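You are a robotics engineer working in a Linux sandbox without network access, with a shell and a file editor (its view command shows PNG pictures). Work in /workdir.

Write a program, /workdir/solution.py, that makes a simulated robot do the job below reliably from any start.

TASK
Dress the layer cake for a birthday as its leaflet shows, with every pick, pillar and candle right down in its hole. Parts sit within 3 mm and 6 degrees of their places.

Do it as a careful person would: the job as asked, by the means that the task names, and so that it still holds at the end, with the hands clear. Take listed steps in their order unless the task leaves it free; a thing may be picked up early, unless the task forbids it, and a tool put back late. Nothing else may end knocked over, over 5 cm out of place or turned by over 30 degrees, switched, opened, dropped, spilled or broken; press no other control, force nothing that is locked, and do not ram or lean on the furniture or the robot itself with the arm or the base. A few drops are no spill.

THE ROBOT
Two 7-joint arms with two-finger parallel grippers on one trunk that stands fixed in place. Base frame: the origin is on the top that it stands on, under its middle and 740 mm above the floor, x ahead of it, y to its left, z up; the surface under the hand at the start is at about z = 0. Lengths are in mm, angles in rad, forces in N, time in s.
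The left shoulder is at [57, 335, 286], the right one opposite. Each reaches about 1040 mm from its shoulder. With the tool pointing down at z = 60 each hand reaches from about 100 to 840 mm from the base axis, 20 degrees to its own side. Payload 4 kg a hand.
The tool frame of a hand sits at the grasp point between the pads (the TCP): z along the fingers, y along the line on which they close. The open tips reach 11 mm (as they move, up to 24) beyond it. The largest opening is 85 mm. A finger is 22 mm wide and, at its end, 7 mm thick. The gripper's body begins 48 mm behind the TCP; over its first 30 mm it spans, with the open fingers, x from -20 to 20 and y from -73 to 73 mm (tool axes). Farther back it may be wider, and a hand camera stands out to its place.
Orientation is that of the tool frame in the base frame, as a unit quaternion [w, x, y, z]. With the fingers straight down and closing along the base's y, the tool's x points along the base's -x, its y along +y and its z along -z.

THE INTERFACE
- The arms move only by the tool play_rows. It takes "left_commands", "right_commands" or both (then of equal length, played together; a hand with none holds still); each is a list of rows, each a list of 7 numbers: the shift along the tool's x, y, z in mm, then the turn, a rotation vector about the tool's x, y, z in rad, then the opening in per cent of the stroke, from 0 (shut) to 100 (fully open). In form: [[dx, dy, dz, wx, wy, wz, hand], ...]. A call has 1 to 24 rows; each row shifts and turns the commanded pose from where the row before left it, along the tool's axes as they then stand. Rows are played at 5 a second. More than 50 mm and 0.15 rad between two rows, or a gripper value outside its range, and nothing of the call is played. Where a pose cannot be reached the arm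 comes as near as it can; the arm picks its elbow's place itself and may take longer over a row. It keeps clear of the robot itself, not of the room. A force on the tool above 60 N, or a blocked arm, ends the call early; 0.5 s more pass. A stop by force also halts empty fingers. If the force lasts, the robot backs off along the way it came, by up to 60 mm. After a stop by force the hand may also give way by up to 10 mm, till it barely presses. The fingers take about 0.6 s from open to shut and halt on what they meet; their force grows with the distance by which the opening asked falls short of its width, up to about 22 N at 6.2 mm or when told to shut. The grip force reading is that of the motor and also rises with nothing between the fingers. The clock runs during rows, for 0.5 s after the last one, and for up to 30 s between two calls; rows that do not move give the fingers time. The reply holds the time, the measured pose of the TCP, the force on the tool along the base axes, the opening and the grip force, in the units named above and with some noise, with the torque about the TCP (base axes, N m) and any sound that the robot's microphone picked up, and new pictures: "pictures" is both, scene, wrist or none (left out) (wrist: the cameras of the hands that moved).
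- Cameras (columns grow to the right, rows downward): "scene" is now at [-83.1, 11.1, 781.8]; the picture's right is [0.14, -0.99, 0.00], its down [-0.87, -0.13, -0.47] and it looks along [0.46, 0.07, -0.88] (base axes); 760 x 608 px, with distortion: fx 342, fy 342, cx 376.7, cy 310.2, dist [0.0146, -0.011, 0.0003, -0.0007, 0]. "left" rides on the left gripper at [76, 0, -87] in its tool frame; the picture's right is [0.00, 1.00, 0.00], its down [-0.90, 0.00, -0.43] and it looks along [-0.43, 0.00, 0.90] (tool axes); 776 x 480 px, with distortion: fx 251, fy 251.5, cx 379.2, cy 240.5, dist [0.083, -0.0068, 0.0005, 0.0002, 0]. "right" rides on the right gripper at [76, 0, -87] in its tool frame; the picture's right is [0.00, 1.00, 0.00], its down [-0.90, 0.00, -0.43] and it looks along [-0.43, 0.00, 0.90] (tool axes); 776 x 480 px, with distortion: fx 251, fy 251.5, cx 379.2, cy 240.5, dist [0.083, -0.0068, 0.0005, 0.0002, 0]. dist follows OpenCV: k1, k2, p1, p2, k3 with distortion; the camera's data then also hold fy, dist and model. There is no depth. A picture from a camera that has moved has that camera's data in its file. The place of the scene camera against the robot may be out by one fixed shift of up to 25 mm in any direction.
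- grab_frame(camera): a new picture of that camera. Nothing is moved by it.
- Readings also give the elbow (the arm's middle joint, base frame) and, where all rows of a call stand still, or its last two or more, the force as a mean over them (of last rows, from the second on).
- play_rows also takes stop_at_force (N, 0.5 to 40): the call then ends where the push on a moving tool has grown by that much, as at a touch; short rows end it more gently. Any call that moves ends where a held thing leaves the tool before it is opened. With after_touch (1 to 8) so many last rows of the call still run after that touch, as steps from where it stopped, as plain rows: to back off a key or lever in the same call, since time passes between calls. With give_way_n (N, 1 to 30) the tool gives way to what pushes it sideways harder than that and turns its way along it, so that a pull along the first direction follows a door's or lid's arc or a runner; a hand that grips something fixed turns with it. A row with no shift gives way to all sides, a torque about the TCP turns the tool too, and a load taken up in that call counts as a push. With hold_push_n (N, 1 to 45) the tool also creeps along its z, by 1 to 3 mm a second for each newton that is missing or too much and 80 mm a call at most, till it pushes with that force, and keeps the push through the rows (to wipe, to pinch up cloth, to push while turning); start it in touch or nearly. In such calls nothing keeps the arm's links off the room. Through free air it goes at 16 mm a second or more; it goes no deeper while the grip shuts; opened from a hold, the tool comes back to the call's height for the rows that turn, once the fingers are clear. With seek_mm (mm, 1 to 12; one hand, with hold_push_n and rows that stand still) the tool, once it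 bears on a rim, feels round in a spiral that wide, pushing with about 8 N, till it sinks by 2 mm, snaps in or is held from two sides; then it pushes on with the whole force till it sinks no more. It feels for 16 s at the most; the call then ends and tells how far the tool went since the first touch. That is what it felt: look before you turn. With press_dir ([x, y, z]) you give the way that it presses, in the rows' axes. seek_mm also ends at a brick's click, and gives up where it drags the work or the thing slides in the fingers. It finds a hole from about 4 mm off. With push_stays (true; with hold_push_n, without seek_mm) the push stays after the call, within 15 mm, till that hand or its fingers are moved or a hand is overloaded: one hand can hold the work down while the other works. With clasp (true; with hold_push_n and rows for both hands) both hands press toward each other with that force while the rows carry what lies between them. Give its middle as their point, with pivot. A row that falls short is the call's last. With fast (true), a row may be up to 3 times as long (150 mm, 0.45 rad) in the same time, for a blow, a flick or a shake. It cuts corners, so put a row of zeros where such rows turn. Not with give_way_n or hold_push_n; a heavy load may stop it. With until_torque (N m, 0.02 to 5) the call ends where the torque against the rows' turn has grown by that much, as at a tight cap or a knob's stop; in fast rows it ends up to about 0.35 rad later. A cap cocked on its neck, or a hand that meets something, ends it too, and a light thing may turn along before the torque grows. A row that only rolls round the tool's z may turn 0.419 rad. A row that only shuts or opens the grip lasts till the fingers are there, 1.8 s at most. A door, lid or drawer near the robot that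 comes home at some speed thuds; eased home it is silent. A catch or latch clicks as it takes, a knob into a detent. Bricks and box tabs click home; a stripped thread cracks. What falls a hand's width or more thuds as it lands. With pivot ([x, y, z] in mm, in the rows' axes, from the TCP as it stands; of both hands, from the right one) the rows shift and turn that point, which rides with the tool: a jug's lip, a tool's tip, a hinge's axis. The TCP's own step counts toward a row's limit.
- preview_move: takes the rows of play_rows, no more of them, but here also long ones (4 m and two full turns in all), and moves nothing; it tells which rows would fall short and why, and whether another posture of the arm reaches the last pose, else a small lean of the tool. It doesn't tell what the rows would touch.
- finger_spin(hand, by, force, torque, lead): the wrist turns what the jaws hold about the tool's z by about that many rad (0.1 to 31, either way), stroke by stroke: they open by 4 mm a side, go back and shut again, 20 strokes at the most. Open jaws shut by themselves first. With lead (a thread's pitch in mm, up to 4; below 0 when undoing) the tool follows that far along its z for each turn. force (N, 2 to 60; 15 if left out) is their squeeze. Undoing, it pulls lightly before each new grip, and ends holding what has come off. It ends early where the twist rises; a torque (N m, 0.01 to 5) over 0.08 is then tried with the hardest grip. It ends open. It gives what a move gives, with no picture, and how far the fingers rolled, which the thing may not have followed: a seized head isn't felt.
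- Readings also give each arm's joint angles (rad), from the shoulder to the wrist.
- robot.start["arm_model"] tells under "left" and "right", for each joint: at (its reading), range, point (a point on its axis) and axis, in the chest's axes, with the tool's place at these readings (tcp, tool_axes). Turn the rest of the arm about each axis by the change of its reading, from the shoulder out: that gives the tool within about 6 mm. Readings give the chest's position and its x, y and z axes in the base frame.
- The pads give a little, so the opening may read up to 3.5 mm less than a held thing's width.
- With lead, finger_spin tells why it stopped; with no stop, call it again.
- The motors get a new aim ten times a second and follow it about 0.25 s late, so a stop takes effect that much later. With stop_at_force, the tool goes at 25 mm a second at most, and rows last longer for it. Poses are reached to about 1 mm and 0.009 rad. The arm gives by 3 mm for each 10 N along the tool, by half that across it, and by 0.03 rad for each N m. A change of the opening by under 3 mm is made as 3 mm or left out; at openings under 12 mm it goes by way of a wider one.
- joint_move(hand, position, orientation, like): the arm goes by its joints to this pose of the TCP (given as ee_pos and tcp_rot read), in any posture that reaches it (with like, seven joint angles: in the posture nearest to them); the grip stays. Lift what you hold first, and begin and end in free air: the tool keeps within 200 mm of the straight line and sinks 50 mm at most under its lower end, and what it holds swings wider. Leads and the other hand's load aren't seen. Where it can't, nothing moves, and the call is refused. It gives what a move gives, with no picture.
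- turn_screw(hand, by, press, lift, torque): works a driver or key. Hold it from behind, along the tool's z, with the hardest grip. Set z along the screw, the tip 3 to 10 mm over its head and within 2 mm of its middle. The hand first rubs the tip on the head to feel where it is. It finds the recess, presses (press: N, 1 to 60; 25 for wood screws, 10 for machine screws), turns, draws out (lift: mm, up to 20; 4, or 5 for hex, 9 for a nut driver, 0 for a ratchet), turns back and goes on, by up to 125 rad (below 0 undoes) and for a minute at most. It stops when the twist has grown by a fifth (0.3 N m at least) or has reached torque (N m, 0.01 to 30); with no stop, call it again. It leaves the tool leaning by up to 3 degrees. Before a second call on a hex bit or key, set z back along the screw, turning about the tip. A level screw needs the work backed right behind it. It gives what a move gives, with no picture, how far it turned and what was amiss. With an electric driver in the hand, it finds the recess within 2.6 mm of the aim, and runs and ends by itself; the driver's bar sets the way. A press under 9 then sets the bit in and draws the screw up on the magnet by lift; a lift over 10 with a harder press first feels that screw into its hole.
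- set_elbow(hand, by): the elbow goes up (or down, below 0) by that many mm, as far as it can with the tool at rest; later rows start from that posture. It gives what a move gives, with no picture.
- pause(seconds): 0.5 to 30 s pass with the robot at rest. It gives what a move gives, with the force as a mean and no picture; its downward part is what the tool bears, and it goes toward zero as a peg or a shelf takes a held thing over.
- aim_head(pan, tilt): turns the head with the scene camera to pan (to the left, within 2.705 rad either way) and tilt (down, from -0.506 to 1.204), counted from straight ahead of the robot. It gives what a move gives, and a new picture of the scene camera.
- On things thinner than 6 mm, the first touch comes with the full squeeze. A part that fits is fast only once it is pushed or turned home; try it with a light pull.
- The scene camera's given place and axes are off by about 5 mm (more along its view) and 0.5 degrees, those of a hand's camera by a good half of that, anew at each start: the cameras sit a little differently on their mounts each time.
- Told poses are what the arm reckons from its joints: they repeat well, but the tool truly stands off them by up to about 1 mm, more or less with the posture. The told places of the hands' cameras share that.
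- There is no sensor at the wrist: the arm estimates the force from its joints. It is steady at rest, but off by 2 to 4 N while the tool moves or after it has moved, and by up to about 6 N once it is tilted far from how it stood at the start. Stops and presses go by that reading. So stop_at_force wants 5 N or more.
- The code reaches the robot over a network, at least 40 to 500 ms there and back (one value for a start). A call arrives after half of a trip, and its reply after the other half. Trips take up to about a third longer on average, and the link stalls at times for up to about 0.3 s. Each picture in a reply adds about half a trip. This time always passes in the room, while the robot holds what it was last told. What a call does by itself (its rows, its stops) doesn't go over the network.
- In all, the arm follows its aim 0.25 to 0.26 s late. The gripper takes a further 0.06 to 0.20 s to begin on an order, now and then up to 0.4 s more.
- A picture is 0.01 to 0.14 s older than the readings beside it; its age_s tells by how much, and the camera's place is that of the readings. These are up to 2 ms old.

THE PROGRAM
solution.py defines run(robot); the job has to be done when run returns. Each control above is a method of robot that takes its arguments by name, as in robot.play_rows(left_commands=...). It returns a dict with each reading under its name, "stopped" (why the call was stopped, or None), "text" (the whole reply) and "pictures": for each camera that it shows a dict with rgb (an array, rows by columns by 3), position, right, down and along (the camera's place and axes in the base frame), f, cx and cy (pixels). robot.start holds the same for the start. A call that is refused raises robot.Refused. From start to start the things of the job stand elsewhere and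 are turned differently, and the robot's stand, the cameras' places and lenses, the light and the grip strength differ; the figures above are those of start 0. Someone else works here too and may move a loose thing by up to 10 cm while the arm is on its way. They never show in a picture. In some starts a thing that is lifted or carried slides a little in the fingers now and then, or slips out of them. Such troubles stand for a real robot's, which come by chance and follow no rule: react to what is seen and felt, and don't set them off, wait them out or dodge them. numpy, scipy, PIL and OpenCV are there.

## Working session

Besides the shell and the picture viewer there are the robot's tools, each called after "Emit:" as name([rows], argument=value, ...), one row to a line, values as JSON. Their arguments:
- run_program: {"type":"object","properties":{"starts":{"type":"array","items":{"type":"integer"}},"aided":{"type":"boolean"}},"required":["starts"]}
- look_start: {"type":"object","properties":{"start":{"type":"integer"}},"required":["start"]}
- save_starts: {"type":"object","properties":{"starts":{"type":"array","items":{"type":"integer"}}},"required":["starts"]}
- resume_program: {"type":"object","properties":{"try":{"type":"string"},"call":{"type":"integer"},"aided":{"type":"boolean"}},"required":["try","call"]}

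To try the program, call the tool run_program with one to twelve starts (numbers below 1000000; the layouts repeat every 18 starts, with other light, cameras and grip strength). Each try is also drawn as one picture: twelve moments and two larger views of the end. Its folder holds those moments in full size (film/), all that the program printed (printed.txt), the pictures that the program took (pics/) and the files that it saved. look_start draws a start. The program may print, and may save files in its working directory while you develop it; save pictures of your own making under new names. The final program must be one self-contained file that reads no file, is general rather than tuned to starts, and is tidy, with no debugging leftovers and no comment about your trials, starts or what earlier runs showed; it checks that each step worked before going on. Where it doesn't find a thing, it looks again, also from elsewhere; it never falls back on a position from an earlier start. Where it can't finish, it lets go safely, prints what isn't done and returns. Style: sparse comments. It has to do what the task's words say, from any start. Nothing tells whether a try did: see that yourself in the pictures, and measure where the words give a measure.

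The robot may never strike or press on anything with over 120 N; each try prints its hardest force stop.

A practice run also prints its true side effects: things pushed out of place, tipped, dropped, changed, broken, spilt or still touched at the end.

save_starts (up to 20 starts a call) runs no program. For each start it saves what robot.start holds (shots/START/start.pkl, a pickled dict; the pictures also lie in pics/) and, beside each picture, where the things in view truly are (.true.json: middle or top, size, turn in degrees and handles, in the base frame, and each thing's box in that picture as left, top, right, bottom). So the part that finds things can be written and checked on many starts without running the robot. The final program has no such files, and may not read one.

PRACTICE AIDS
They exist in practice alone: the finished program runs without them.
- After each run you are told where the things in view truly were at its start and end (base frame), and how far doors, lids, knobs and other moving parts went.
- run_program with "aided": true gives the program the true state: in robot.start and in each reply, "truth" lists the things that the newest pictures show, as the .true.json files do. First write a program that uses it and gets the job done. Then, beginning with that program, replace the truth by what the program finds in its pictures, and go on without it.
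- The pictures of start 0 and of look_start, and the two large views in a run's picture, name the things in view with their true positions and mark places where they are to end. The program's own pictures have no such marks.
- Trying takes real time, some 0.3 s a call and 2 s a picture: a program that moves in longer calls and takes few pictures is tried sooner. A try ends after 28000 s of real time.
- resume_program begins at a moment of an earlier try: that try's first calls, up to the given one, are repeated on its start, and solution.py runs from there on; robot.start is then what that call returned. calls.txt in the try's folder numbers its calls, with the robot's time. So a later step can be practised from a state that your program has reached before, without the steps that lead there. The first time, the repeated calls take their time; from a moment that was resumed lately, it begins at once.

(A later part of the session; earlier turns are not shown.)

```bash
cd /workdir && cat src/h_job.py
```

```text
# ---------------------------------------------------------------- the job

def seats(kind, mouths, yaw=0.0):
    return upright(*(mouths - DEPTH[kind] * Z).T, np.arctan2(mouths[:, 1], mouths[:, 0]) + yaw)


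# The leaflet's steps: the kind of part, what bears it, and its poses on that.
STEPS = [(BEE, CAKE, seats(BEE, BEE_HOLES, np.pi / 2)),
         (PILLAR, CAKE, seats(PILLAR, PILLAR_HOLES + 0.6 * Z)),
         (PLATE, CAKE, seats(PLATE, grid(0, 0, CAKE_TOP + 51.6), np.pi / 3)),
         (HEXAGON, PLATE, seats(HEXAGON, CELLS + 4.5 * Z)),
         (HIVE, PLATE, seats(HIVE, grid(0, 0, 73))),
         (HOLDER, HEXAGON, seats(HOLDER, grid(0, 0, HEX_TOP))),
         (CANDLE, HOLDER, seats(CANDLE, grid(0, 0, 33)))]
# The openings by which the fingers close on a soft cake.
GENTLY = (52, 48.5, 45)
# Where to try, around the measured place, for a hole that was missed.
PROBES = np.vstack([np.zeros((2, 3)), ring(0, 1.2, 4)])
HOVER = 25


def misplacement(kind, pose, seat):
    """How far a part is off its seat, where 1 is the most that may pass."""
    middle = shift(kind.centre)
    error = untwist(inv(seat @ middle) @ pose @ middle)
    note("  off", error[:3], np.degrees(error[3:]))  #dev
    lean = 0.055 if kind in (PLATE, HEXAGON) else 0.17
    return max(norm(error[:2]) / 3, abs(error[2]) / 2.8, norm(error[3:5]) / lean, bool(kind.symmetry) * abs(error[5]) / 0.09)


class Job(Survey):
    seat_in_doubt = False
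    spared = None

    def confirm(self, thing, view):
        """Measures a loose part and its neighbours anew."""
        there = self.refit(thing, [view])
        if thing.merit < SURE - 0.1 and thing.level is not None and thing.kind in STEMS:
            there = self.reconsider(thing, view)
        if not there:
            self.lose(thing)
            for rack in [rack for rack in self.things if stands_in(thing, rack)]:
                self.forget(rack, rack.centre)
            raise Trouble(f"the {thing.kind.name} is not where it was")
        self.review(view, thing, *[rack for rack in self.things if stands_in(thing, rack)])
        for other in self.around(thing):
            if other.kind in COUNTS and not other.placed and distance(thing.centre, [other]) < 50:
                if not self.refit(other, [view], 2.0) and other.kind not in STEMS and not stands_in(thing, other):
                    self.forget(other, other.centre)
                    raise Trouble(f"the {other.kind.name} has been moved")
        self.views.append(view)
        self.find(False, 1)

    def inspect(self, thing):
        """Looks at a part till it has been seen well from two sides."""
        for _ in range(2):
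            close = [view for view in thing.views if view.scale(thing.centre) > 0.9]
            ways = np.array([unit(view.eye - thing.centre) for view in close]).reshape(-1, 3)
            if close and (thing.kind not in STEMS or thing.merit > SURE - 0.1 and (ways @ ways.T).min() < 0.92):
                return
            near = np.vstack([thing.centre, apply(thing.pose, thing.kind.balls[::5, :3])])
            self.confirm(thing, self.look(near, 170, 25, apart=close, but=[thing]))

    def pick(self, thing, seat):
        """Takes a part up; returns the arm that has it. One that can't be had where it lies is pushed away."""
        with contextlib.suppress(NoWay):
            self.inspect(thing)
        stubborn = thing.level == 0 and thing.failures % 4 == 0
        for arm, goal, width, use in () if stubborn else pick_plans(self.arms, thing, seat, self.spared):
            arm.opening = width + PLAY
            if arm.try_travel(np.array([arm.above(goal, 75), goal])):
                break
        else:
            self.push_free(thing)
            raise Trouble(f"the {thing.kind.name} can't be gripped where it is")
        planned = inv(goal) @ thing.pose
        note("  plan", arm.name, use, "w", width, "gap %.1f" % lane(goal, width, arm.obstacles(thing)), goal[:3, 2], planned[:3, 3], planned[:3, 2])  #dev
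        for level in (75, 35):
            arm.move(shift(level * Z) @ goal, 20, stop_at_force=10)
            self.confirm(thing, self.snap(arm)[0])
            goal = follow(goal, planned, thing)
            if lane(goal, width, arm.obstacles(thing)) < 0.3 or norm(untwist(inv(arm.pose) @ goal)[3:]) > 0.25:
                raise NoWay(f"the {thing.kind.name} lies otherwise than it seemed")
        arm.move(shift(12 * Z) @ goal, 5, stop_at_force=7)
        aim = arm.settle(goal, 12, 0.7)
        arm.follow(line(arm.aim, aim, 2.5), stop_at_force=6)
        arm.settle(goal, 0, 0.35, 2)
        for opening in GENTLY if thing.kind is HEXAGON else [0]:
            arm.set_opening(opening)
        note("  closed", arm.width, untwist(inv(goal) @ arm.pose)[:3], arm.force, truth(thing))  #dev
        if not max(width - 5, 2) < arm.width < width + 4 and thing.kind is not HEXAGON:
            arm.set_opening(width + PLAY)
            self.lose(thing)
            raise Trouble(f"the fingers missed the {thing.kind.name}")
        arm.hold(thing, use)
        arm.follow(line(aim, shift(45 * Z) @ aim, 8))
        arm.rise()
        self.check_hold(arm)
        return arm

    def push_free(self, wanted):
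        """Pushes a part out of a corner of the table with shut fingers; a part that lies against it goes first."""
        heap = [thing for thing in self.around(wanted) if thing.kind in STEMS and thing.level == 0
                and room(place_balls(thing.pose, thing.kind.balls), [wanted]) < 8] + [wanted]
        for thing, arm, way in (plan for part in heap if part.level == 0 for plan in push_plans(self.arms, part, self.table)):
            arm.opening = 0
            if arm.try_travel(np.array([arm.above(way[0]), *way])):
                break
        else:
            raise NoWay(f"the {wanted.kind.name} can't be got at")
        note("  push", thing.kind.name, arm.name, way[2][:3, 2], way[3][:3, 3] - way[2][:3, 3])  #dev
        arm.move(way[0], 20, stop_at_force=10)
        self.confirm(thing, self.snap(arm)[0])
        if room(arm.hand(way[2]), [thing]) < 1:
            raise NoWay(f"the {thing.kind.name} lies otherwise than it seemed")
        try:
            arm.follow(polyline([arm.pose, way[1], shift(15 * Z) @ way[2]], 8), stop_at_force=8)
            aim = arm.settle(way[2], 15, 0.8)
            arm.follow(line(arm.aim, aim, 2.5), stop_at_force=6)
            for part in [part for part in heap if part in self.things]:
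                self.forget(part, wanted.centre + (way[3][:3, 3] - way[2][:3, 3]) * (thing is wanted))
            arm.follow(line(aim, aim @ inv(way[2]) @ way[3], 4), stop_at_force=6)
        finally:
            lifted = shift((way[1][2, 3] - arm.pose[2, 3]) * Z) @ arm.pose
            arm.follow(polyline([arm.pose, lifted, lifted @ shift(-70 * Z)], 15))

    def check_hold(self, arm):
        thing = arm.held
        gone = arm.width < 2
        if thing.kind is HEXAGON:
            views = self.snap(arm)
            gone = (agreement(HEXAGON, thing.pose, views[0], self.around(thing))[0] < 0
                    and self.fit_grip(arm, views)[1] < 0.45)
        if gone:
            note("  GONE", truth(thing))  #dev
            arm.held = None
            self.forget(thing, thing.centre)
            raise Trouble(f"the {thing.kind.name} has left the fingers")

    def measure_grip(self, arm, views):
        grip, match = self.fit_grip(arm, views)
        if match < 0.3 + 0.1 * (arm.held.kind is HEXAGON):
            raise Trouble(f"the {arm.held.kind.name} can't be made out in the hand")
        arm.grip, arm.held.pose = grip, arm.pose @ grip

    def hand_over(self, giver):
        thing, taker = giver.held, giver.other
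        width = TOP_GRIP[thing.kind][1]

        def grips():
            free = receiving_grips(thing.kind, giver.grip, giver.width)
            if not len(free):
                raise NoWay(f"the other hand can't get at the {thing.kind.name}")
            return free

        def ways(give, take):
            return np.array([give, give @ shift(-70 * Z)]), np.array([take @ shift(-60 * Z), take])

        taker.opening = width + 2 * PLAY
        for give, take in meetings(giver, taker, grips(), self.cake):
            out, into = ways(give, take)
            if taker.posture_for(into) is not None and giver.try_travel(out):
                break
        else:
            raise NoWay("the hands find no place to meet")
        if not taker.try_travel(into, True):
            taker.travel(into)
            giver.travel(out, True)
        for standoff in (30, 0):
            self.check_hold(giver)
            self.measure_grip(giver, self.snap(taker, giver))
            options = thing.pose @ grips()
            take = options[norm(untwist(inv(take) @ options)[:, 3:]).argmin()]
            taker.move(take @ shift(-standoff * Z), 6, stop_at_force=8)
        taker.settle(take, 0, 0.7)
        taker.set_opening(0)
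        note("  taken", taker.width, taker.force, giver.force, truth(thing))  #dev
        if taker.width < width - 6:
            taker.set_opening(width + 2 * PLAY)
            raise Trouble(f"the {taker.name} hand missed the {thing.kind.name}")
        giver.held = None
        giver.set_opening(giver.width + 14)
        taker.hold(thing, "place")
        giver.move(giver.pose @ shift(-70 * Z), 15)
        self.check_hold(taker)
        return taker

    def align(self, view, base):
        """Shifts a view so that it shows a thing where that is known to be."""
        seen = fit(base.kind, base.pose, [view], self.around(base), loose(1.5, 0.001), spans=(3, 2, 1.2, 0.8))[0]
        view.told = shift(base.pose[:3, 3] - seen[:3, 3]) @ view.told
        note("  side off", base.pose[:3, 3] - seen[:3, 3])  #dev

    def both_views(self, arm, base):
        """Pictures from both hands, made to agree on the thing that is to bear a part."""
        own, side = self.snap(arm, arm.other)
        if not self.refit(base, [own], 1.0):
            raise Trouble(f"the {base.kind.name} is not where it was")
        self.align(side, base)
        return [own, side]

    def sight(self, arm, base, seat):
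        """Measures the held part and its seat; returns the hand's pose with the part on that."""
        self.measure_grip(arm, self.both_views(arm, base))
        return nearest(arm.held, base.pose @ seat) @ inv(arm.grip)

    def line_up(self, arm, base, seat, goal):
        thing = arm.held
        for _ in range(3):
            arm.move(shift((DEPTH[thing.kind] + HOVER) * Z) @ goal, 8)
            last, goal = goal, self.sight(arm, base, seat)
            if lane(goal, TOP_GRIP[thing.kind][1], arm.obstacles()) < 0:
                raise Trouble(f"the {thing.kind.name} has slid in the fingers")
            step = untwist(inv(last) @ goal)
            if norm(step[:3]) < 2 and norm(step[3:]) < 0.04:
                break
        return goal

    def insert(self, arm, base, seat):
        thing = arm.held
        kind, depth = thing.kind, DEPTH[thing.kind]
        goals = placings(arm, arm.grip, thing, base.pose @ seat)
        if not any(arm.try_travel(np.array([arm.above(goal, depth + 60), goal])) for goal in goals):
            raise NoWay(f"the {kind.name} can't be brought to its place")
        self.check_hold(arm)
        own = self.snap(arm)[0]
        if not self.refit(base, [own]):
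            raise Trouble(f"the {base.kind.name} is not where it was")
        goal = nearest(thing, base.pose @ seat) @ inv(arm.grip)
        arm.move(shift((depth + HOVER) * Z) @ goal, 5, stop_at_force=8)
        mouth = (base.pose @ seat)[:3, 3] + depth * Z
        self.aim_camera(mouth + np.array([14, 5, 22, 32, 42])[:, None] * Z, 160, 56, apart=[own], but=[thing])
        self.seat_in_doubt = True
        for probe in PROBES:
            goal = self.line_up(arm, base, seat, goal)
            arm.move(shift(probe + (depth + 5) * Z) @ goal, 5)
            aim = arm.settle(shift(probe) @ goal, depth + 5, 0.35)
            note("  tip", truth(thing))  #dev
            if arm.lower(aim, depth, kind is HEXAGON) < 2.1:
                return self.release(arm)
            arm.follow(line(arm.aim, shift((depth + 12) * Z) @ aim, 6))
            if is_askew(kind, arm.width):
                arm.use = "move"
                break
        raise Trouble(f"the {kind.name} does not go into its place")

    def release(self, arm):
        thing, arm.held = arm.held, None
        thing.views, thing.level = [], None
        arm.set_opening(max(arm.width, TOP_GRIP[thing.kind][1]) + PLAY)
        arm.follow(line(arm.aim, shift(45 * Z) @ arm.aim, 9))

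    def check_seat(self, kind, base, seat, views):
        """Notes what the views show on a seat; tells whether that is its part, right down."""
        goal = base.pose @ seat
        supposed = [thing for thing in self.all(kind) if not thing.placed and norm(thing.pose[:3, 3] - goal[:3, 3]) < 30]
        for thing in supposed:
            self.forget(thing, thing.centre)
        merit, pose = 0, goal
        for up in np.arange(0, DEPTH[kind] + 3, 4.5):
            if merit < 0.55:
                found, match, count = fit(kind, shift(up * Z) @ goal, views, self.around(), loose(2, 0.08), exact=2)
                merit, pose = max((merit, pose), (match * count / (count + 8) - 0.05 * (up > 0), found), key=lambda one: one[0])
        note("  seated %.2f n %d" % (merit, count), truth(Thing(kind, pose)))  #dev
        if merit < 0.33:
            return False
        thing = self.add(kind, pose)
        thing.failures = sum(other.failures for other in supposed)
        if misplacement(kind, pose, goal) < 0.95 + 0.05 * thing.failures:
            thing.pose, thing.placed = upright(*pose[:2, 3], goal[2, 3], yaw_of(pose)), True
            base.riders.append(thing)
            self.seat_in_doubt, self.spared = False, None
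        return thing.placed

    def check_seat_again(self, kind, base, seat):
        self.seat_in_doubt = False
        near = apply(base.pose @ seat, np.vstack([kind.centre + DEPTH[kind] / 2 * Z, kind.balls[::5, :3]]))
        loose_parts = [thing for thing in self.all(kind) if not thing.placed]
        views = [self.look(near, 170, 30, but=loose_parts)]
        self.refit(base, views)
        views.append(self.look(near, 170, 50, apart=views, but=loose_parts))
        self.align(views[1], base)
        return self.check_seat(kind, base, seat, views)

    def put_down(self, arm):
        """Lays the held part on a free place of the table."""
        thing = arm.held
        spots = self.table.points[::23]
        costs = norm(spots - self.cake.pose[:3, 3]) / 150 + crampedness(spots, thing, arm.obstacles())
        lying = shift(-thing.centre) @ thing.pose
        if arm.pose[2, 2] > -0.45:
            lying = turn("y", np.pi) @ arm.grip
        parts = shift(spots[np.argsort(costs)[:30]])[:, None] @ turn("z", rad(np.arange(0, 360, 30))) @ lying
        poses = parts.reshape(-1, 4, 4) @ inv(arm.grip)
        poses = shift((0.5 - height(arm.hand(poses[0]))) * Z) @ poses
        poses = poses[room(arm.hand(poses), arm.obstacles()) > 15]
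        for goal in poses[np.argsort(arm.awkwardness(poses))[:30]]:
            if arm.try_travel(np.array([arm.above(goal), goal])):
                arm.move(shift(15 * Z) @ goal, 5, stop_at_force=8)
                arm.play(line(arm.aim, goal, 1.5), stop_at_force=5)
                self.forget(thing, thing.centre)
                self.release(arm)
                return arm.rise()
        raise NoWay(f"there is no free place for the {thing.kind.name}")

    def recover(self):
        """Brings both hands into free air and out of the scene camera's sight of the cake."""
        for arm in self.arms:
            if arm.other.held and norm(arm.other.held.centre - arm.pose[:3, 3]) < 55:
                arm.move(arm.pose @ shift(-70 * Z), 15)
        for arm in self.arms:
            arm.rise()
            if arm.held:
                self.check_hold(arm)
        if self.cake:
            self.clear_sight()

    def choose(self, kind):
        """The part to take next: one that has got onto the cake, or else the one with the most room."""
        if self.astray & set(self.missing()):
            self.search(self.astray, 3, True)
        self.astray = set()
        if kind in self.missing():
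            self.search([kind, RACK_SEATS.get(kind, [kind])[0]], 16, True)
        parts = [thing for thing in self.all(kind) if not thing.placed]
        if not parts:
            self.start_afresh()
            raise Trouble(f"no {kind.name} is to be seen")
        thing = max(parts, key=lambda part: (distance(part.centre, self.around(part)) - 100 * part.failures
                                             + 600 * (part.centre[2] > CAKE_TOP - 10)))
        note("==", kind.name, truth(thing))  #dev
        thing.failures += 1
        return thing

    def mount(self, kind, base, seat):
        self.views = [self.overview()]
        self.track_cake(self.views[0])
        arm = next((arm for arm in self.arms if arm.held), None)
        if not arm and self.seat_in_doubt and self.check_seat_again(kind, base, seat):
            return
        arm = arm or self.pick(self.choose(kind), base.pose @ seat)
        arm.tries += 1
        if arm.use == "move" or arm.tries > 2:
            self.spared = arm if arm.use == "place" else None
            self.put_down(arm)
            raise Trouble(f"the {kind.name} has to be gripped anew")
        if arm.use == "hand over":
            arm = self.hand_over(arm)
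        self.insert(arm, base, seat)
        if not self.check_seat(kind, base, seat, self.both_views(arm, base)):
            raise Trouble(f"the {kind.name} does not sit in its place")

    def insist(self, action, tries):
        """Tries a step till it works, and leaves the hands in free air."""
        for attempt in range(1, tries + 1):
            if attempt % 12 == 0:
                self.start_afresh()
            try:
                for arm in self.arms:
                    arm.rise()
                return action()
            except (Trouble, ValueError, IndexError) as trouble:
                last = trouble
                note("!! ", trouble if isinstance(trouble, Trouble) else traceback.format_exc())  #dev
            for _ in range(3):
                with contextlib.suppress(Trouble):
                    self.recover()
                    break
        raise Trouble(last)

    def finish(self):
        """Leaves both hands empty and clear of the cake."""
        for arm in self.arms:
            if arm.held:
                self.put_down(arm)
        self.recover()


def follow(goal, planned, thing):
    """The grip that keeps its place on a part whose pose has been measured anew."""
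    part = thing.pose if thing.kind.symmetry else frame(thing.pose[:3, 3], thing.pose[:3, 2], (goal @ planned)[:3, 0])
    moved = part @ inv(planned)
    return shift(Z * max(goal[2, 3] - moved[2, 3], 0) * (goal[2, 3] < 32)) @ moved


def nearest(thing, seat):
    """The seat, turned by the part's symmetry to where the part stands now."""
    angle = yaw_of(inv(seat) @ thing.pose)
    return seat @ turn("z", angle - (wrap(angle, 2 * np.pi / thing.kind.symmetry) if thing.kind.symmetry else 0))


def run(robot):
    job = Job(robot)
    watch(job)  #dev
    done = 0
    try:
        job.insist(job.get_bearings, 4)
        job.insist(lambda: job.search(COUNTS, 14, False), 3)
        surveyed(job)  #dev
        for kind, bearer, poses in STEPS:
            for base in job.all(bearer):
                for seat in poses:
                    job.insist(lambda: job.mount(kind, base, seat), 35)
            done += 1
    except Trouble as trouble:
        print(f"Not done: {', '.join(step[0].name for step in STEPS[done:])} ({trouble}).")
    with contextlib.suppress(Trouble):
        job.insist(job.finish, 3)
```

```bash
cd /workdir && cat src/e_arm.py src/c_things.py
```

```text
# ---------------------------------------------------------------- moving an arm

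TRAVEL_HEIGHT = 110.0
BERTH = 50.0
TOUCH_FORCE = 3.0
WIGGLE = 1.7


class Arm:
    def __init__(self, robot, name, things):
        self.robot, self.name, self.things = robot, name, things
        self.side = 1 if name == "left" else -1
        self.other = None
        self.opening = 20.0
        self.held = self.grip = self.use = None
        self.tries = 0
        self.random = np.random.default_rng(1)
        self.read(robot.start)
        self.aim = self.pose

    def read(self, reply):
        self.pose = shift(reply[self.name + "_ee_pos"])
        self.pose[:3, :3] = Rotation.from_quat(np.roll(reply[self.name + "_tcp_rot"], -1)).as_matrix()
        self.q = np.array(reply[self.name + "_joint angles"], float)
        self.width = reply[self.name + "_gripper_width"]
        self.force = np.array(reply[self.name + "_ft_force"], float)
        if self.held:
            self.held.pose = self.pose @ self.grip

    def call(self, control, **arguments):
        try:
            reply = getattr(self.robot, control)(**arguments)
        except self.robot.Refused as refusal:
            raise NoWay(f"{control} was refused: {refusal}") from refusal
        self.read(reply)
        self.other.read(reply)
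        if reply["stopped"]:
            self.aim = self.pose
        return reply

    def hold(self, thing, use):
        self.held, self.use, self.tries = thing, use, 0
        self.grip = squared(thing.kind, inv(self.pose) @ thing.pose, self.width)

    def rows(self, poses):
        """The rows through the poses. They count from the last aim, unless the arm is far off that."""
        error = untwist(inv(self.aim) @ self.pose)
        if norm(error[:3]) > 3 or norm(error[3:]) > 0.02:
            self.aim = self.pose
        steps = untwist(inv(np.concatenate([self.aim[None], poses[:-1]])) @ poses)
        self.aim = poses[-1]
        return np.c_[steps, np.full(len(steps), 100 * self.opening / STROKE)].tolist()

    def play(self, poses, **options):
        """Plays a row to each pose; returns why that was stopped, if it was.

        A light hold is at times told as lost; the move then goes on."""
        for _ in range(len(poses) // 24 + 8):
            stopped = self.call("play_rows", **{self.name + "_commands": self.rows(poses[:24])}, **options)["stopped"]
            if not stopped:
                poses = poses[24:]
            elif "left the tool" in stopped and all(arm.width > 2 for arm in (self, self.other) if arm.held):
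                first = norm(untwist(inv(self.pose) @ poses[:24]) * [1, 1, 1, 300, 300, 300]).argmin()
                poses = np.concatenate([line(self.pose, poses[first]), poses[first + 1:]])
                continue
            if stopped or not len(poses):
                break
        return stopped

    def follow(self, poses, **options):
        stopped = self.play(poses, **options)
        if stopped or norm(self.pose[:3, 3] - poses[-1, :3, 3]) > 8:
            raise Trouble(f"the {self.name} arm did not get there: {stopped}")

    def move(self, goal, step=40.0, **options):
        self.follow(line(self.pose, goal, step), **options)

    def above(self, pose, least=0):
        """The nearest pose straight above that is in free air."""
        poses = shift(np.arange(least, 260, 10)[:, None] * Z) @ pose
        hand, things = self.hand(poses), [thing for thing in self.obstacles() if thing.kind is not TRUNK]
        gaps = np.minimum(room(hand, things), height(hand) - TRAVEL_HEIGHT + 20)
        return poses[np.argmax(gaps.clip(max=22) - 0.03 * np.arange(len(poses)))]

    def rise(self):
        """Goes straight up into free air, or as far as the joints allow."""
        poses = line(self.pose, self.above(self.pose), 20)
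        in_reach = slack(track(self.q, self.side, poses)) > min(0.1, slack(self.q) - 0.05)
        poses = poses[np.logical_and.accumulate(in_reach)]
        if len(poses) and poses[-1, 2, 3] > self.pose[2, 3] + 1:
            self.follow(poses)

    def settle(self, goal, level, within, steps=7):
        """Corrects the aim till the hand truly stands at some level over a goal; returns the aim for the goal."""
        tip = (self.grip[:3, 3] if self.held else finger_reach(self.opening) * Z)[None]
        for _ in range(steps):
            miss = (apply(goal, tip) - apply(self.pose, tip))[0] + level * Z
            if norm(miss * [1, 1, 0.5]) < within:
                break
            self.follow((shift(0.6 * miss) @ self.aim)[None])
        note("   settle", _, miss.round(2))  #dev
        return shift(-level * Z) @ self.aim

    def lower(self, goal, depth, wiggle):
        """Steps down into a hole, most finely at its rim and its end; returns the height at which the hand is borne.

        With wiggle, each step just under the rim is a small circle."""
        rim = np.arange(depth + 4.2, max(depth - 5, 2), -0.8)
        forces = []
        for level in np.r_[rim, np.arange(rim[-1] - 2, 2.5, -2), np.arange(2, -0.5, -0.8)]:
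            circle = ring(level, WIGGLE, 8)[:8 * (wiggle and rim[-1] <= level < depth)]
            stopped = self.play(shift(np.vstack([circle, level * Z])) @ goal)
            limit = TOUCH_FORCE + 1.5 * (2 < level < rim[-1])
            if stopped or len(forces) > 1 and self.force[2] > np.median(forces[:5]) + limit:
                note("   felt %.1f" % level, np.round(forces, 1), self.force, untwist(inv(self.aim) @ self.pose)[:3], stopped)  #dev
                break
            forces.append(self.force[2])
        else: note("   free", np.round(forces, 1), self.force, untwist(inv(self.aim) @ self.pose)[:3])  #dev
        return level

    def stay(self):
        return [0.0] * 6 + [100 * self.opening / STROKE]

    def set_opening(self, width):
        self.opening = float(np.clip(width, 0, STROKE))
        self.call("play_rows", **{self.name + "_commands": [self.stay()] * 2})

    def hand(self, poses):
        """Balls for the hand and for what it holds."""
        balls = hand_balls(round(self.width if self.held else self.opening))
        if self.held:
            balls = np.vstack([balls, place_balls(self.grip, self.held.kind.balls)])
        return place_balls(poses, balls)

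    def bulk(self, q):
        return np.concatenate([self.hand(links(q, self.side)[-1]), limb_balls(q, self.side)], -2)

    def obstacles(self, *but):
        return [t for t in self.things if t not in (self.held, self.other.held) + but]

    def limb_room(self, q):
        """The clearance of the links, also that of the hand from its own upper arm."""
        limbs, hand = limb_balls(q, self.side), self.hand(links(q, self.side)[-1])[..., PAD_BALLS::3, None, :]
        own = norm(hand[..., :3] - limbs[..., None, 8:, :3]) - hand[..., 3] - limbs[..., None, 8:, 3]
        return np.minimum.reduce([room(limbs[..., :11, :], self.obstacles()), height(limbs) - 100, own.min((-1, -2))])

    def free_room(self, q, shared=True):
        """The clearance of the whole arm on its travels; shared counts the other arm in."""
        hand = self.hand(links(q, self.side)[-1])
        gap = np.minimum.reduce([self.limb_room(q), room(hand, self.obstacles()), height(hand) - TRAVEL_HEIGHT + 20])
        return np.minimum(gap, ball_gap(self.bulk(q), self.other.bulk(self.other.q)) - 10) if shared else gap

    def can_follow(self, q, poses, shared=False):
        """Whether the joints and links allow the straight ways through the poses."""
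        if len(poses) < 2:
            return np.ones(q.shape[:-1], bool)
        path = track(q, self.side, polyline(poses))
        gap = self.limb_room(path)
        if shared:
            gap = np.minimum(gap, ball_gap(self.bulk(path)[..., ::2, :], limb_balls(self.other.q, -self.side)) - 10)
        return (slack(path).min(0) > 0.17) & (gap.min(0) > 5)

    def awkwardness(self, poses):
        q = postures(poses, self.side)
        return (strain(q, self.side) + 0.35 * np.abs(q - self.q).max(-1)).min(-1)

    def posture_for(self, poses, shared=False):
        """The best posture at the first of the poses from which the others can be followed."""
        q = postures(poses[0], self.side)
        q = pull(q[slack(q) > 0.17], self.side, poses[0])
        if len(q):
            q = q[self.free_room(q, shared) > 8]
        if len(q):
            q = q[self.can_follow(q, poses, shared)]
        return q[np.argmin(strain(q, self.side) + 0.3 * norm(q - self.q))] if len(q) else None

    def fill(self, way):
        """For each leg of a route, the postures along it, a row apart."""
        legs = []
        for start, end in zip(way, way[1:]):
            tools = links(np.linspace(start, end, 30), self.side)[-1]
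            steps = untwist(inv(tools[:-1]) @ tools[1:])
            length = np.cumsum(np.r_[0, np.maximum(norm(steps[:, :3]) / 44, norm(steps[:, 3:]) / 0.13) + 1e-6])
            marks = np.linspace(0, length[-1], int(length[-1]) + 2)[1:]
            legs.append(start + np.interp(marks, length, np.linspace(0, 1, 30))[:, None] * (end - start))
        return legs

    def gives_berth(self, ends, path):
        """Whether a path keeps off all things, and well off the cake and the leaflet, but near its ends."""
        tools = links(np.vstack([ends, path]), self.side)[-1]
        hand, away = self.hand(tools), norm(tools[:, None, :3, 3] - tools[:2, :3, 3])
        shunned = [thing for thing in self.obstacles() if thing.placed or thing.kind is LEAFLET]
        return all((gaps > (gaps[:2] - 3 + 0.3 * away).min(1).clip(max=most)).all()
                   for gaps, most in ((room(hand, shunned), BERTH), (room(hand, self.obstacles()), 20)))

    def route(self, poses, shared):
        """The legs of a way through free air along which the joints can run evenly."""
        goal = self.posture_for(poses, shared)
        if goal is not None:
            ends = np.array([self.q, goal])
            margin = min(20, self.free_room(ends, shared).min() - 3)
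            tools = links(ends, self.side)[-1]
            vias = [ends[:0]]
            for away in (70 * Z, 150 * Z, 230 * Z, -100 * tools[:, :3, 2], 70 * Z - 100 * tools[:, :3, 2]):
                clear = track(ends, self.side, shift(np.linspace(0, 1, 4)[1:, None, None] * away) @ tools)[-1]
                vias += [clear[:1], clear[1:], clear]
            random = ends.mean(0) + self.random.normal(size=(300, 7)) * np.linspace(0.15, 0.8, 300)[:, None]
            for i, via in enumerate(random[slack(random) > 0.17][:150]):
                vias.append(np.array([clear[0], via, clear[1]]) if i % 2 else via[None])
            for via in vias:
                if not len(via) or slack(via).min() > 0.17 and self.free_room(via, shared).min() > margin:
                    legs = self.fill([self.q, *via, goal])
                    path = np.vstack(legs)
                    if all(self.gives_berth(ends, part) and self.free_room(part, shared).min() > margin
                           for part in (path[::-5], path)):
                        return legs
        raise NoWay(f"the {self.name} arm finds no way")

    def rows_serve(self, start, path, poses):
        """Whether rows, in which the elbow goes its own way, do as well as the postures of a path."""
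        if not len(path):
            return True
        real = track(start, self.side, links(path, self.side)[-1])
        return (slack(real).min() > min(0.17, slack(start) - 0.02)
                and self.free_room(real).min() > min(12, self.free_room(np.array([start, path[-1]])).min() - 6)
                and strain(real[-1], self.side) < strain(path[-1], self.side) + 0.6
                and self.can_follow(real[-1], poses, True))

    def travel(self, poses, shared=False):
        """Goes through free air to the first of the poses, ready to follow the others.

        The other arm makes way, unless shared says that it has to stay."""
        if not shared:
            path = np.vstack([self.q, *self.route(poses, False)])
            ahead = track(path[-1], self.side, polyline(poses)) if len(poses) > 1 else path[:0]
            self.other.make_way(self.bulk(np.vstack([path, ahead]))[:, PAD_BALLS:].reshape(-1, 4))
        legs = self.route(poses, True)
        path = np.vstack(legs)
        tools = np.concatenate([links(path[:-1], self.side)[-1], poses[:1]])
        if not self.rows_serve(self.q, path, poses):
            apart = np.flatnonzero(ball_gap(self.hand(tools), self.other.hand(self.other.pose)) > 55)
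            if not len(apart) or not self.rows_serve(path[apart[-1]], path[apart[-1] + 1:], poses):
                raise NoWay(f"the {self.name} arm has no room to swing")
            if apart[0]:
                self.follow(tools[:apart[0] + 1])
            for i in np.cumsum([len(leg) for leg in legs]) - 1:
                if apart[0] < i < apart[-1]:
                    self.swing(path[i])
            self.swing(path[apart[-1]])
            tools = tools[min(apart[-1] + 1, len(tools) - 1):]
        self.follow(tools)

    def try_travel(self, poses, shared=False):
        try:
            self.travel(poses, shared)
        except NoWay:
            return False
        return True

    def swing(self, q):
        tool = links(q, self.side)[-1]
        quaternion = np.roll(Rotation.from_matrix(tool[:3, :3]).as_quat(), 1)
        stopped = self.call("joint_move", hand=self.name, position=tool[:3, 3].tolist(),
                            orientation=quaternion.tolist(), like=q.tolist())["stopped"]
        if stopped:
            raise Trouble(f"the {self.name} arm was stopped: {stopped}")
        self.aim = tool

    def make_way(self, swept):
        """Gets as far out of some balls as it can."""
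        swept = swept[np.unique(np.round(swept / 25), axis=0, return_index=True)[1]]
        now = ball_gap(self.bulk(self.q), swept)
        if now > 45:
            return
        bearing, far, z, roll = combos(rad(np.arange(-20, 130, 20)) * self.side, (340, 440), (230, 340, 450), rad([0, 90, -90]))
        places = (shoulder(self.side) + heading(bearing) * far[:, None]) * [1, 1, 0] + Z * z[:, None]
        poses = frame(places, -Z, self.pose[:3, 0] + 1e-3 * X) @ turn("z", roll)
        q = postures(poses, self.side)
        cost = strain(q, self.side) + np.abs(q - self.q).max(-1)
        gaps = ball_gap(self.bulk(q[np.arange(len(q)), cost.argmin(1)])[:, ::2], swept)
        cost = cost.min(1) + np.maximum(90 - gaps, 0) / 15 + 50 * (gaps < now + 10)
        any(self.try_travel(poses[i:i + 1], True) for i in np.argsort(cost)[:40] if cost[i] < 50)


# ---------------------------------------------------------------- the things

class Solid:
    """A box, or a cylinder about its z, that the hands must keep clear of."""

    def __init__(self, pose, half, is_round=False):
        self.pose, self.half, self.is_round = pose, np.array(half, float), is_round
        rim = (lathe((-half[2], half[0]), (half[2], half[0])) if is_round
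               else grid(*[np.linspace(-size, size, int(np.clip(size / 25, 2, 9))) for size in half]))
        self.skin = apply(pose, rim)

    def distance(self, points, pose):
        pose = pose @ self.pose
        x, y, z = np.abs(pose[:3, :3].T @ (points - pose[:3, 3]).T)
        if self.is_round:
            x, y = np.sqrt(x * x + y * y), -1e3
        x, y, z = x - self.half[0], y - self.half[1], z - self.half[2]
        outside = np.sqrt(np.maximum(x, 0) ** 2 + np.maximum(y, 0) ** 2 + np.maximum(z, 0) ** 2)
        return outside + np.minimum(np.maximum(np.maximum(x, y), z), 0)


def block(low, high, pose=np.eye(4)):
    return Solid(pose @ shift(np.add(low, high) / 2), np.subtract(high, low) / 2)


def rod(low, high, radius, pose=np.eye(4)):
    return Solid(pose @ shift(Z * (low + high) / 2), (radius, radius, (high - low) / 2), True)


def ring(z, radius, sides=24, centre=(0, 0, 0), phase=0.0):
    return heading(phase + np.arange(sides) * 2 * np.pi / sides) * radius + Z * z + centre


def lathe(*profile, sides=24):
    return np.vstack([ring(z, radius, sides) for z, radius in profile])


def corners(low, high):
    return stack(*combos(*zip(low, high)))


def grid(xs, ys, zs):
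    return stack(*combos(xs, ys, zs))


class Kind:
    """A sort of thing, in its own frame.

    hulls are the convex pieces of its outline and marks are flat, anticlockwise outlines on it, each
    with its colour; dots are points with the colour that shows there and the weight of that."""

    def __init__(self, name, solids, hulls=(), marks=(), dots=(), symmetry=0):
        self.name, self.solids, self.hulls, self.marks, self.dots = name, solids, hulls, marks, dots
        self.symmetry = symmetry
        points = np.vstack([solid.skin for solid in solids])
        self.bounds = block(points.min(0), points.max(0))
        self.centre, self.radius = self.bounds.pose[:3, 3], norm(self.bounds.half)
        skin = np.vstack([points for points, _ in hulls]) if hulls else points
        skin = skin[np.unique(np.round(skin / 6), axis=0, return_index=True)[1]]
        self.balls = np.c_[skin, np.ones(len(skin))]


def rack(x, y, z):
    edge = np.vstack([grid((-1, 1), np.linspace(-1, 1, 7), 0), grid(np.linspace(-1, 1, 7), (-1, 1), 0)])
    return Kind("rack", [block((-x, -y, 0), (x, y, z))], [(corners((-x, -y, 0), (x, y, z)), "tan")],
                dots=[(edge * [x - 5, y - 5, 0] + Z * level, "tan", 0.5) for level in (5, z)]
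                + [(edge * [x + 12, y + 12, 0] + Z * z, "tan", -0.5)], symmetry=2)


CAKE_TOP, PLATE_TOP, HEX_TOP, BIG_RACK_TOP, SMALL_RACK_TOP = 78.0, 13.5, 36.0, 41.2, 26.0
BEE_HOLES = ring(CAKE_TOP, 92, 6, phase=np.pi / 6)
PILLAR_HOLES = ring(CAKE_TOP, 46, 3)
CELLS = ring(PLATE_TOP, 41, 3)
CREAM = [(4.2, 7.5), (14, 18.7), (23.2, 27.8)]
BEE_BODY = shift(39 * Z) @ turn("y", np.pi / 2)
FACE = turn("y", rad(33.6))

CAKE = Kind("cake", [rod(0, CAKE_TOP, 110), rod(0, 4, 125)], [(lathe((4, 110), (CAKE_TOP, 110), sides=72), "tan")],
            [(ring(0, 6.4, centre=c), "white") for c in BEE_HOLES]
            + [(ring(0, 10.4, centre=c), "white") for c in PILLAR_HOLES],
            [(lathe((CAKE_TOP, 20), (CAKE_TOP, 70), (CAKE_TOP, 104), (15, 104)), "tan", 1),
             (ring(CAKE_TOP, 122), "tan", -0.4), (np.vstack([PILLAR_HOLES, BEE_HOLES]), "tan", -0.4)], symmetry=3)
CAKE_SHAPE = Kind("cake", CAKE.solids, CAKE.hulls)
BEE = Kind("bee", [rod(0, 26, 2), rod(26, 32, 4.5), rod(-14, 14, 8, BEE_BODY), block((-5, -8, 45), (5, 8, 50))],
           [(lathe((0, 0.8), (4.5, 2), (26, 2)), "white"), (lathe((26, 4.5), (31, 4.5)), "white"),
            (apply(BEE_BODY, lathe(*[(14 * np.cos(a), 8 * np.sin(a) ** 0.6) for a in rad(np.arange(10, 171, 20))])), "bee"),
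            (lathe((46, 7.5), (50, 7.5), sides=12), None)],
           dots=[(apply(BEE_BODY, lathe((-9, 4), (0, 5), (9, 4), sides=4)), "bee", 1),
                 (grid(0, 0, np.arange(3, 30, 2.5)), "white", 1)], symmetry=2)
STANDING_BEE_DOTS = [(grid((-8, 8), (-3, 3), 41), "golden", 1), (grid((-2, 2), (-4, 4), 48), "white", 1)]
HOLDER = Kind("holder", [rod(0, 18, 2), rod(18, 33, 8.3)],
              [(lathe((0, 0.8), (4, 2), (18, 2)), "white"), (lathe((18, 6.5), (21, 7.5), (30, 7.5)), "white"),
               (lathe((30, 7.5), (33, 9)), "white")], [(ring(33, 4.4), "dark")],
              [(lathe((20.5, 5), (26, 5), (31, 6), sides=6), "white", 1.2), (grid(0, 0, np.arange(3, 18, 2)), "white", 0.8),
               (grid(0, 0, (-10, -6, 42, 46)), "white", -0.8)])
PILLAR = Kind("pillar", [rod(0, 35, 6), rod(35, 41, 11), rod(41, 81, 8), rod(81, 86, 11)],
              [(lathe((0, 3), (7, 6), (35, 6)), "white"), (lathe((35, 11), (39.5, 11), (42, 8)), "white"),
               (lathe((42, 8), (79, 8)), "white"), (lathe((79, 8), (83, 11), (86, 11)), "white")],
              [(ring(86, 4.7), "dark")],
              [(lathe((4, 1), (14, 3), (25, 3), (37.5, 8), (50, 5.5), (62, 5.5), (74, 5.5), (84, 8), sides=6), "white", 2)])
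CANDLE = Kind("candle", [rod(0, 59, 4)], [(lathe((0, 3), (2, 4), (51, 4), (55.3, 1.4)), "blue")],
              dots=[(lathe(*[(z, 2) for z in range(2, 51, 6)], sides=3), "blue", 2)])
HIVE = Kind("hive", [rod(0, 34, 16.4)],
            [(lathe((0, 16.4), (10, 16.4), (17, 15.6), (24, 13.1), (29.3, 9.5), (32.7, 5.1), (34, 1)), "orange")],
            dots=[(lathe((3, 14), (17, 13.5), (29, 8), sides=8), "orange", 2)])
HEXAGON = Kind("hexagon cake", [block((-14.5, -25, 0), (14.5, 25, HEX_TOP), turn("z", a)) for a in rad([0, 60, 120])],
               [(lathe((0, 28.7), (34.8, 28.7), (HEX_TOP, 27.5), sides=6), "tan")],
               [(ring(HEX_TOP, 2.6), "dark")] + [(apply(side, grid(24.85, (-14, 14), layer)[[0, 2, 3, 1]]), "white")
                                                 for side in turn("z", rad(np.arange(30, 360, 60))) for layer in CREAM],
               [(lathe((4, 25), (HEX_TOP, 25), sides=6), "tan", 1), (ring(HEX_TOP, 32, 6, phase=np.pi / 6), "tan", -0.5)],
               symmetry=6)
SQUEEZED_HEXAGON = Kind(HEXAGON.name, HEXAGON.solids, *[[(points * [1, 0.9, 1], *rest) for points, *rest in part]
                                                        for part in (HEXAGON.hulls, HEXAGON.marks, HEXAGON.dots)])
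PLATE = Kind("plate", [rod(0, 18, 77), rod(18, 73, 6)],
             [(lathe((9.5, 77), (PLATE_TOP, 77), sides=60), "orange"), (lathe((PLATE_TOP, 6), (73, 6)), None)],
             [(ring(1.5, 31.4, 6, c), "line") for c in CELLS],
             [(lathe((PLATE_TOP, 72), (PLATE_TOP, 40)), "orange", 1), (ring(PLATE_TOP, 86), "orange", -0.5),
              (np.vstack([ring(1.5, 27.2, 6, c, np.pi / 6) for c in CELLS]), "line", 1)], symmetry=3)
BIG_RACK, SMALL_RACK = rack(70, 75, BIG_RACK_TOP), rack(40, 70, SMALL_RACK_TOP)
WALL = [block((190, -3000, 0), (1000, 3000, 2000)), block((160, -3000, 110), (1000, 3000, 2000))]
WORK_PLACE = Kind("work place", [block((12, 12, -10), (810, 1140, 10))])
NEXT_PLACE = Kind("next work place", [block((-400, 1230, 0), (900, 3000, 280))])
LEAFLET = Kind("leaflet", [block((0, -220, 0), (200, 220, 308), FACE), *WALL],
               [(apply(FACE, corners((0, -210, 0), (0, 210, 297))), "paper")],
               dots=[(apply(FACE, grid(0, (-195, -160, -30, 0, 30, 160, 195), (14, 50, 90))), "paper", 1),
                     (grid(-16, np.linspace(-200, 200, 9), 0), "table", 0.6),
                     (apply(FACE, grid(0, (-228, 228), (14, 50, 90))), "table", 0.6)], symmetry=1)
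TRUNK = Kind("trunk", [rod(0, 45, 50), block((-92, -30, 40), (77, 30, 122)),
                       block((-32, -18, 0), (32, 18, 550), shift((-17, 0, 115)) @ turn("y", rad(-15)))]
             + [rod(*size, shift((60, 330 * side, 0))) for side in (-1, 1) for size in ((0, 240, 54), (240, 335, 72))])
HEAD = Kind("head", [block((-240, -110, 630), (-20, 110, 870))])


class Thing:
    """level is the height of what a loose thing rests on, and merit tells how sure its pose is."""

    def __init__(self, kind, pose):
        self.kind, self.pose = kind, pose
        self.placed, self.failures = False, 0
        self.level, self.merit = None, 0
        self.views, self.riders = [], []

    @property
    def centre(self):
        return self.pose[:3, :3] @ self.kind.centre + self.pose[:3, 3]

    @property
    def spot(self):
        """The middle of the patch by which it is spotted."""
        return apply(self.pose, SPOTTING[self.kind][2] * Z[None])[0]

    def move_to(self, pose):
        """Takes the things that are mounted on it along."""
        for rider in self.riders:
            rider.move_to(pose @ inv(self.pose) @ rider.pose)
        self.pose = pose


def distance(points, things, radii=0.0, far=60.0):
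    """How far balls are from the nearest of the things, up to far."""
    flat = points.reshape(-1, 3)
    radii = np.broadcast_to(radii, points.shape[:-1]).ravel()
    gaps, squares = np.full(len(flat), far), np.einsum("ij,ij->i", flat, flat)
    for thing in things:
        centre = thing.centre
        near = np.flatnonzero(squares - flat @ (2 * centre) + centre @ centre < (thing.kind.radius + far + radii) ** 2)
        if len(near):
            gap = np.min([solid.distance(flat[near], thing.pose) for solid in thing.kind.solids], 0)
            gaps[near] = np.minimum(gaps[near], gap - radii[near])
    return gaps.reshape(points.shape[:-1])


def room(balls, things, far=60.0):
    return distance(balls[..., :3], things, balls[..., 3], far).min(-1)


def height(balls):
    return (balls[..., 2] - balls[..., 3]).min(-1)
```

```bash
cd /workdir && cat t/c4.py; echo ------; cat t/c3.py; echo ------; cat rp.py; echo -----; cat build.py; echo ----; cat sub.py; ls t runs
```

```text
import sys; sys.path.insert(0,'/workdir/t')
from c2 import *
np.set_printoptions(precision=2)
P=apply(inv(CAMERA_IN_HAND),np.array([[0,0,15.],[0,0,45],[0,0,90],[60,0,100]]))
def err(a,b):
    d=apply(a,P)-apply(b,P); r=unit(P); d=d-r*(d*r).sum(1)[:,None]; return np.r_[norm(d).mean(),norm(untwist(inv(a)@b)[3:])*1e3]
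def bund(sights,cake,ss,sr,pm,px):
    n=len(sights); doubt=np.r_[loose(*pm),loose(*pm),20,20,.3,.002,.002,.2,np.tile(loose(ss,sr),n)]
    def f(c):
        e=[]; T=twist(c.reshape(-1,6))
        for j,(i,v,h,p) in enumerate(sights):
            v.camera.mount=T[int(v.camera.name!='left')]@T[3+j]; e.append((v.project(apply(cake@T[2],h))-p).ravel()/px)
        return np.concatenate(e+[c/doubt])
    return least_squares(f,np.zeros(len(doubt)),x_scale=doubt,loss='soft_l1',max_nfev=30).x
opts=[(.5,.001,(3,.005),.25),(.5,.001,(3,.005),.1),(.4,.0006,(3,.005),.1),(.8,.002,(3,.004),.1)]
R={}
for k in sys.argv[1:]:
    d=load(k); s=thin(d['sights']); xa=bund(s,d['cake'],.5,.001,(3,.005),.1); A=[twist(xa[:6]),twist(xa[6:12])]; ten=[q for q in d['sights'] if q[0]<14]
    R.setdefault('first',[]).extend(err(d['cams'][c]['mount'],A[j]) for j,c in enumerate(('left','right')))
    for o in opts:
        x=bund(ten,d['cake'],*o); R.setdefault(('joint',o),[]).extend(err(twist(x[6*j:6*j+6]),A[j]) for j in (0,1))
        for j,c in enumerate(('left','right')):
            x=bund([q for q in ten if q[1].camera.name==c],d['cake'],*o); R.setdefault(('sep',o),[]).append(err(twist(x[6*j:6*j+6]),A[j]))
for k,v in R.items(): print(k,np.mean(v,0),np.max(v,0))
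------
import sys; sys.path.insert(0,'/workdir/t')
from c2 import *
import rp
k='028_128'; d=load(k); s=thin(d['sights']); xa,_=bundle(s,d['cake']); x10,_=bundle([q for q in s if q[0]<14],d['cake'])
print('10 views with slips',x10[:12]*np.tile(SC,2))
D=data('028',128)
for i in (436,438,452,454):
    tr=D[i]['truth']; c=[t for t in tr if 'birthday' in t['name'] and t['centre'][2]>220][0]; h=min([t for t in tr if 'holder' in t['name']],key=lambda t:norm(np.subtract(t['centre'],c['centre'])))
    print(i,'true candle',c['centre'],c['tilt'],'holder',h['centre'],h['tilt'],'rel',np.subtract(c['centre'],h['centre']))
    for name,x in(('first',None),('ten',x10),('all',xa)):
        J=rp.at('028',128,i,D); arm=J.arms[0]
        if x is not None: J.cameras['left'].mount=twist(x[:6]); J.cameras['right'].mount=twist(x[6:12])
        own,side=mkview(J,D[i]),mkview(J,D[i+1]); base=min(J.all(HOLDER),key=lambda t:norm(t.centre-h['centre']))
        DEV['quiet']=True
        J.refit(base,[own],4.0); J.refit(base,[own],1.0); t0=side.told.copy(); J.align(side,base); g,m=J.fit_grip(arm,[own,side]); arm.grip=g; g,m=J.fit_grip(arm,[own,side]); p=arm.pose@g
        print('   ',name,'holder',base.centre,'side',(side.told-t0)[:3,3],'candle',apply(p,CANDLE.centre[None])[0],'tip-holder',p[:3,3]-base.centre,'m %.2f'%m,'ray own',unit(base.centre-own.eye),'side',unit(base.centre-side.eye))
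------
"""replay planning from a recorded state: J=at(run,n,i)"""
import lib,fake,sys
from hv import *
def at(run,n,i,D=None,trace=True):
    D=D or data(run,n); F=fake.Fake(n%18); J=state(D,i,n,Job(F))
    for a in J.arms: F.q[a.name]=a.q.copy(); F.w[a.name]=a.width; a.aim=a.pose; a.opening=0 if a.held else a.width
    c=J.all(NEXT_PLACE)[0].pose; fixed=[J.things[0],J.leaflet]
    J.table=Floor(0,lambda p:(distance(p+12*Z,fixed)>-6)&(norm(p)<850)&(distance(p,[Thing(WORK_PLACE,c)])<0))
    rep=F.rep; w0={a.name:a.width for a in J.arms}
    def rep2():
        o=rep()
        for a in J.arms:
            if a.held: o[a.name+'_gripper_width']=w0[a.name]
        return o
    F.rep=rep2
    for t in J.things:
        if t.kind in COUNTS and not t.placed and not (t.kind in RACK_SEATS and t.pose[2,2]>0.9): t.level=0
        t.merit=.8
    J.D=D
    return J
_ot=Arm.travel
def trace():
    def tr(s,poses,shared=False):
        try: _ot(s,poses,shared); print('  travel ok',s.name,poses[0][:3,3].round(),shared)
        except NoWay as e:
            g=s.posture_for(poses,shared); g2=s.posture_for(poses,True)
            ends=np.array([s.q]+([g] if g is not None else []))
            print('  FAIL',s.name,'from',s.pose[:3,3].round(),s.pose[:3,2],'to',poses[0][:3,3].round(),poses[0][:3,2],shared,str(e)[-12:],'post',g is not None,g2 is not None,'room',s.free_room(ends,False),s.free_room(ends,True),'other',s.other.pose[:3,3].round(),sys._getframe(2).f_code.co_name,'slack',slack(s.q).round(2)); raise
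    Arm.travel=tr
-----
import glob,sys,re
src=''.join(open(f).read() for f in sorted(glob.glob('/workdir/src/[a-y]_*.py')))
dev=src+'\n\n'+open('/workdir/xlog.py').read()
open('/workdir/lib.py','w').write(dev)
mode=sys.argv[1] if len(sys.argv)>1 else ''
if mode=='dev': open('/workdir/solution.py','w').write(dev+''.join(open(f).read() for f in sys.argv[2:]))
if mode=='final': open('/workdir/solution.py','w').write(''.join(l for l in src.splitlines(True) if not l.rstrip().endswith('#dev')).rstrip('\n')+'\n')
----
def sub(f,a,b,count=1):
    f='/workdir/src/'+f; s=open(f).read(); assert a in s,(f,a); open(f,'w').write(s.replace(a,b,count))

def between(f,a,b,new):
    f='/workdir/src/'+f; s=open(f).read(); i=s.index(a); j=s.index(b,i); open(f,'w').write(s[:i]+new+s[j:])
runs:
002_start1
003_start0
004_start0
005_start0
006_start0
007_start0
008_start0
009_start0
009_start18
009_start36
010_start1
010_start12
011_start54
011_start56
011_start57
011_start58
011_start59
011_start60
011_start61
011_start62
011_start63
012_start72
012_start73
012_start74
012_start75
012_start76
012_start77
013_start87
013_start90
014_start0
014_start10
014_start3
015_start0
015_start1
015_start10
015_start3
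016_start12
017_start0
018_start0
019_start0
019_start1
019_start2
019_start3
019_start4
019_start5
020_start10
020_start11
020_start6
020_start7
020_start8
020_start9
021_start11
022_start9
023_start9
024_start12
024_start13
024_start14
024_start15
024_start16
024_start17
025_start27
025_start29
025_start30
025_start31
025_start33
025_start34
026_start108
026_start109
026_start110
026_start111
026_start112
026_start113
027_start114
027_start115
027_start116
027_start118
027_start130
027_start131
028_start117
028_start119
028_start120
028_start121
028_start123
028_start128

t:
at.py
bl.py
c1.py
c2.py
c3.py
c4.py
cl.py
d1.py
d10.py
d11.py
d2.py
d3.py
d4.py
d5.py
d6.py
d7.py
d8.py
d9.py
dry_10.txt
dry_11.txt
dry_6.txt
dry_7.txt
dry_8.txt
dry_9.txt
dryall.sh
e1.py
e2.py
e3.py
e4.py
e5.py
e6.py
e7.py
e8.py
e9.py
f1.py
f2.py
f3.py
f4.py
f5.py
f6.py
f7.py
f8.py
g1.py
g2.py
g3.py
g4.py
g5.py
g6.py
g7.py
g8.py
h1.py
k1.py
k2.py
k3.py
k4.py
k5.py
lf.py
lf2.py
lf3.py
log.pkl
lying.pkl
mkset.py
o1.txt
o2.txt
p1.py
p2.py
p3.py
p4.py
p5.py
pr.py
q1.py
q10.py
q11.py
q12.py
q13.py
q14.py
q15.py
q16.py
q17.py
q18.py
q2.py
q3.py
q4.py
q5.py
q6.py
q7.py
q8.py
q9.py
r1.py
r2.py
r3.py
r4.py
r5.py
r6.py
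r7.py
r8.py
rings_027_114.pkl
rings_027_115.pkl
rings_027_116.pkl
rings_027_118.pkl
rings_027_130.pkl
rings_027_131.pkl
rings_028_117.pkl
rings_028_119.pkl
rings_028_120.pkl
rings_028_121.pkl
rings_028_123.pkl
rings_028_128.pkl
s1.py
s2.py
s2b.py
s3.py
s4.py
s5.py
s6.py
s7.py
s8.py
s9.py
```

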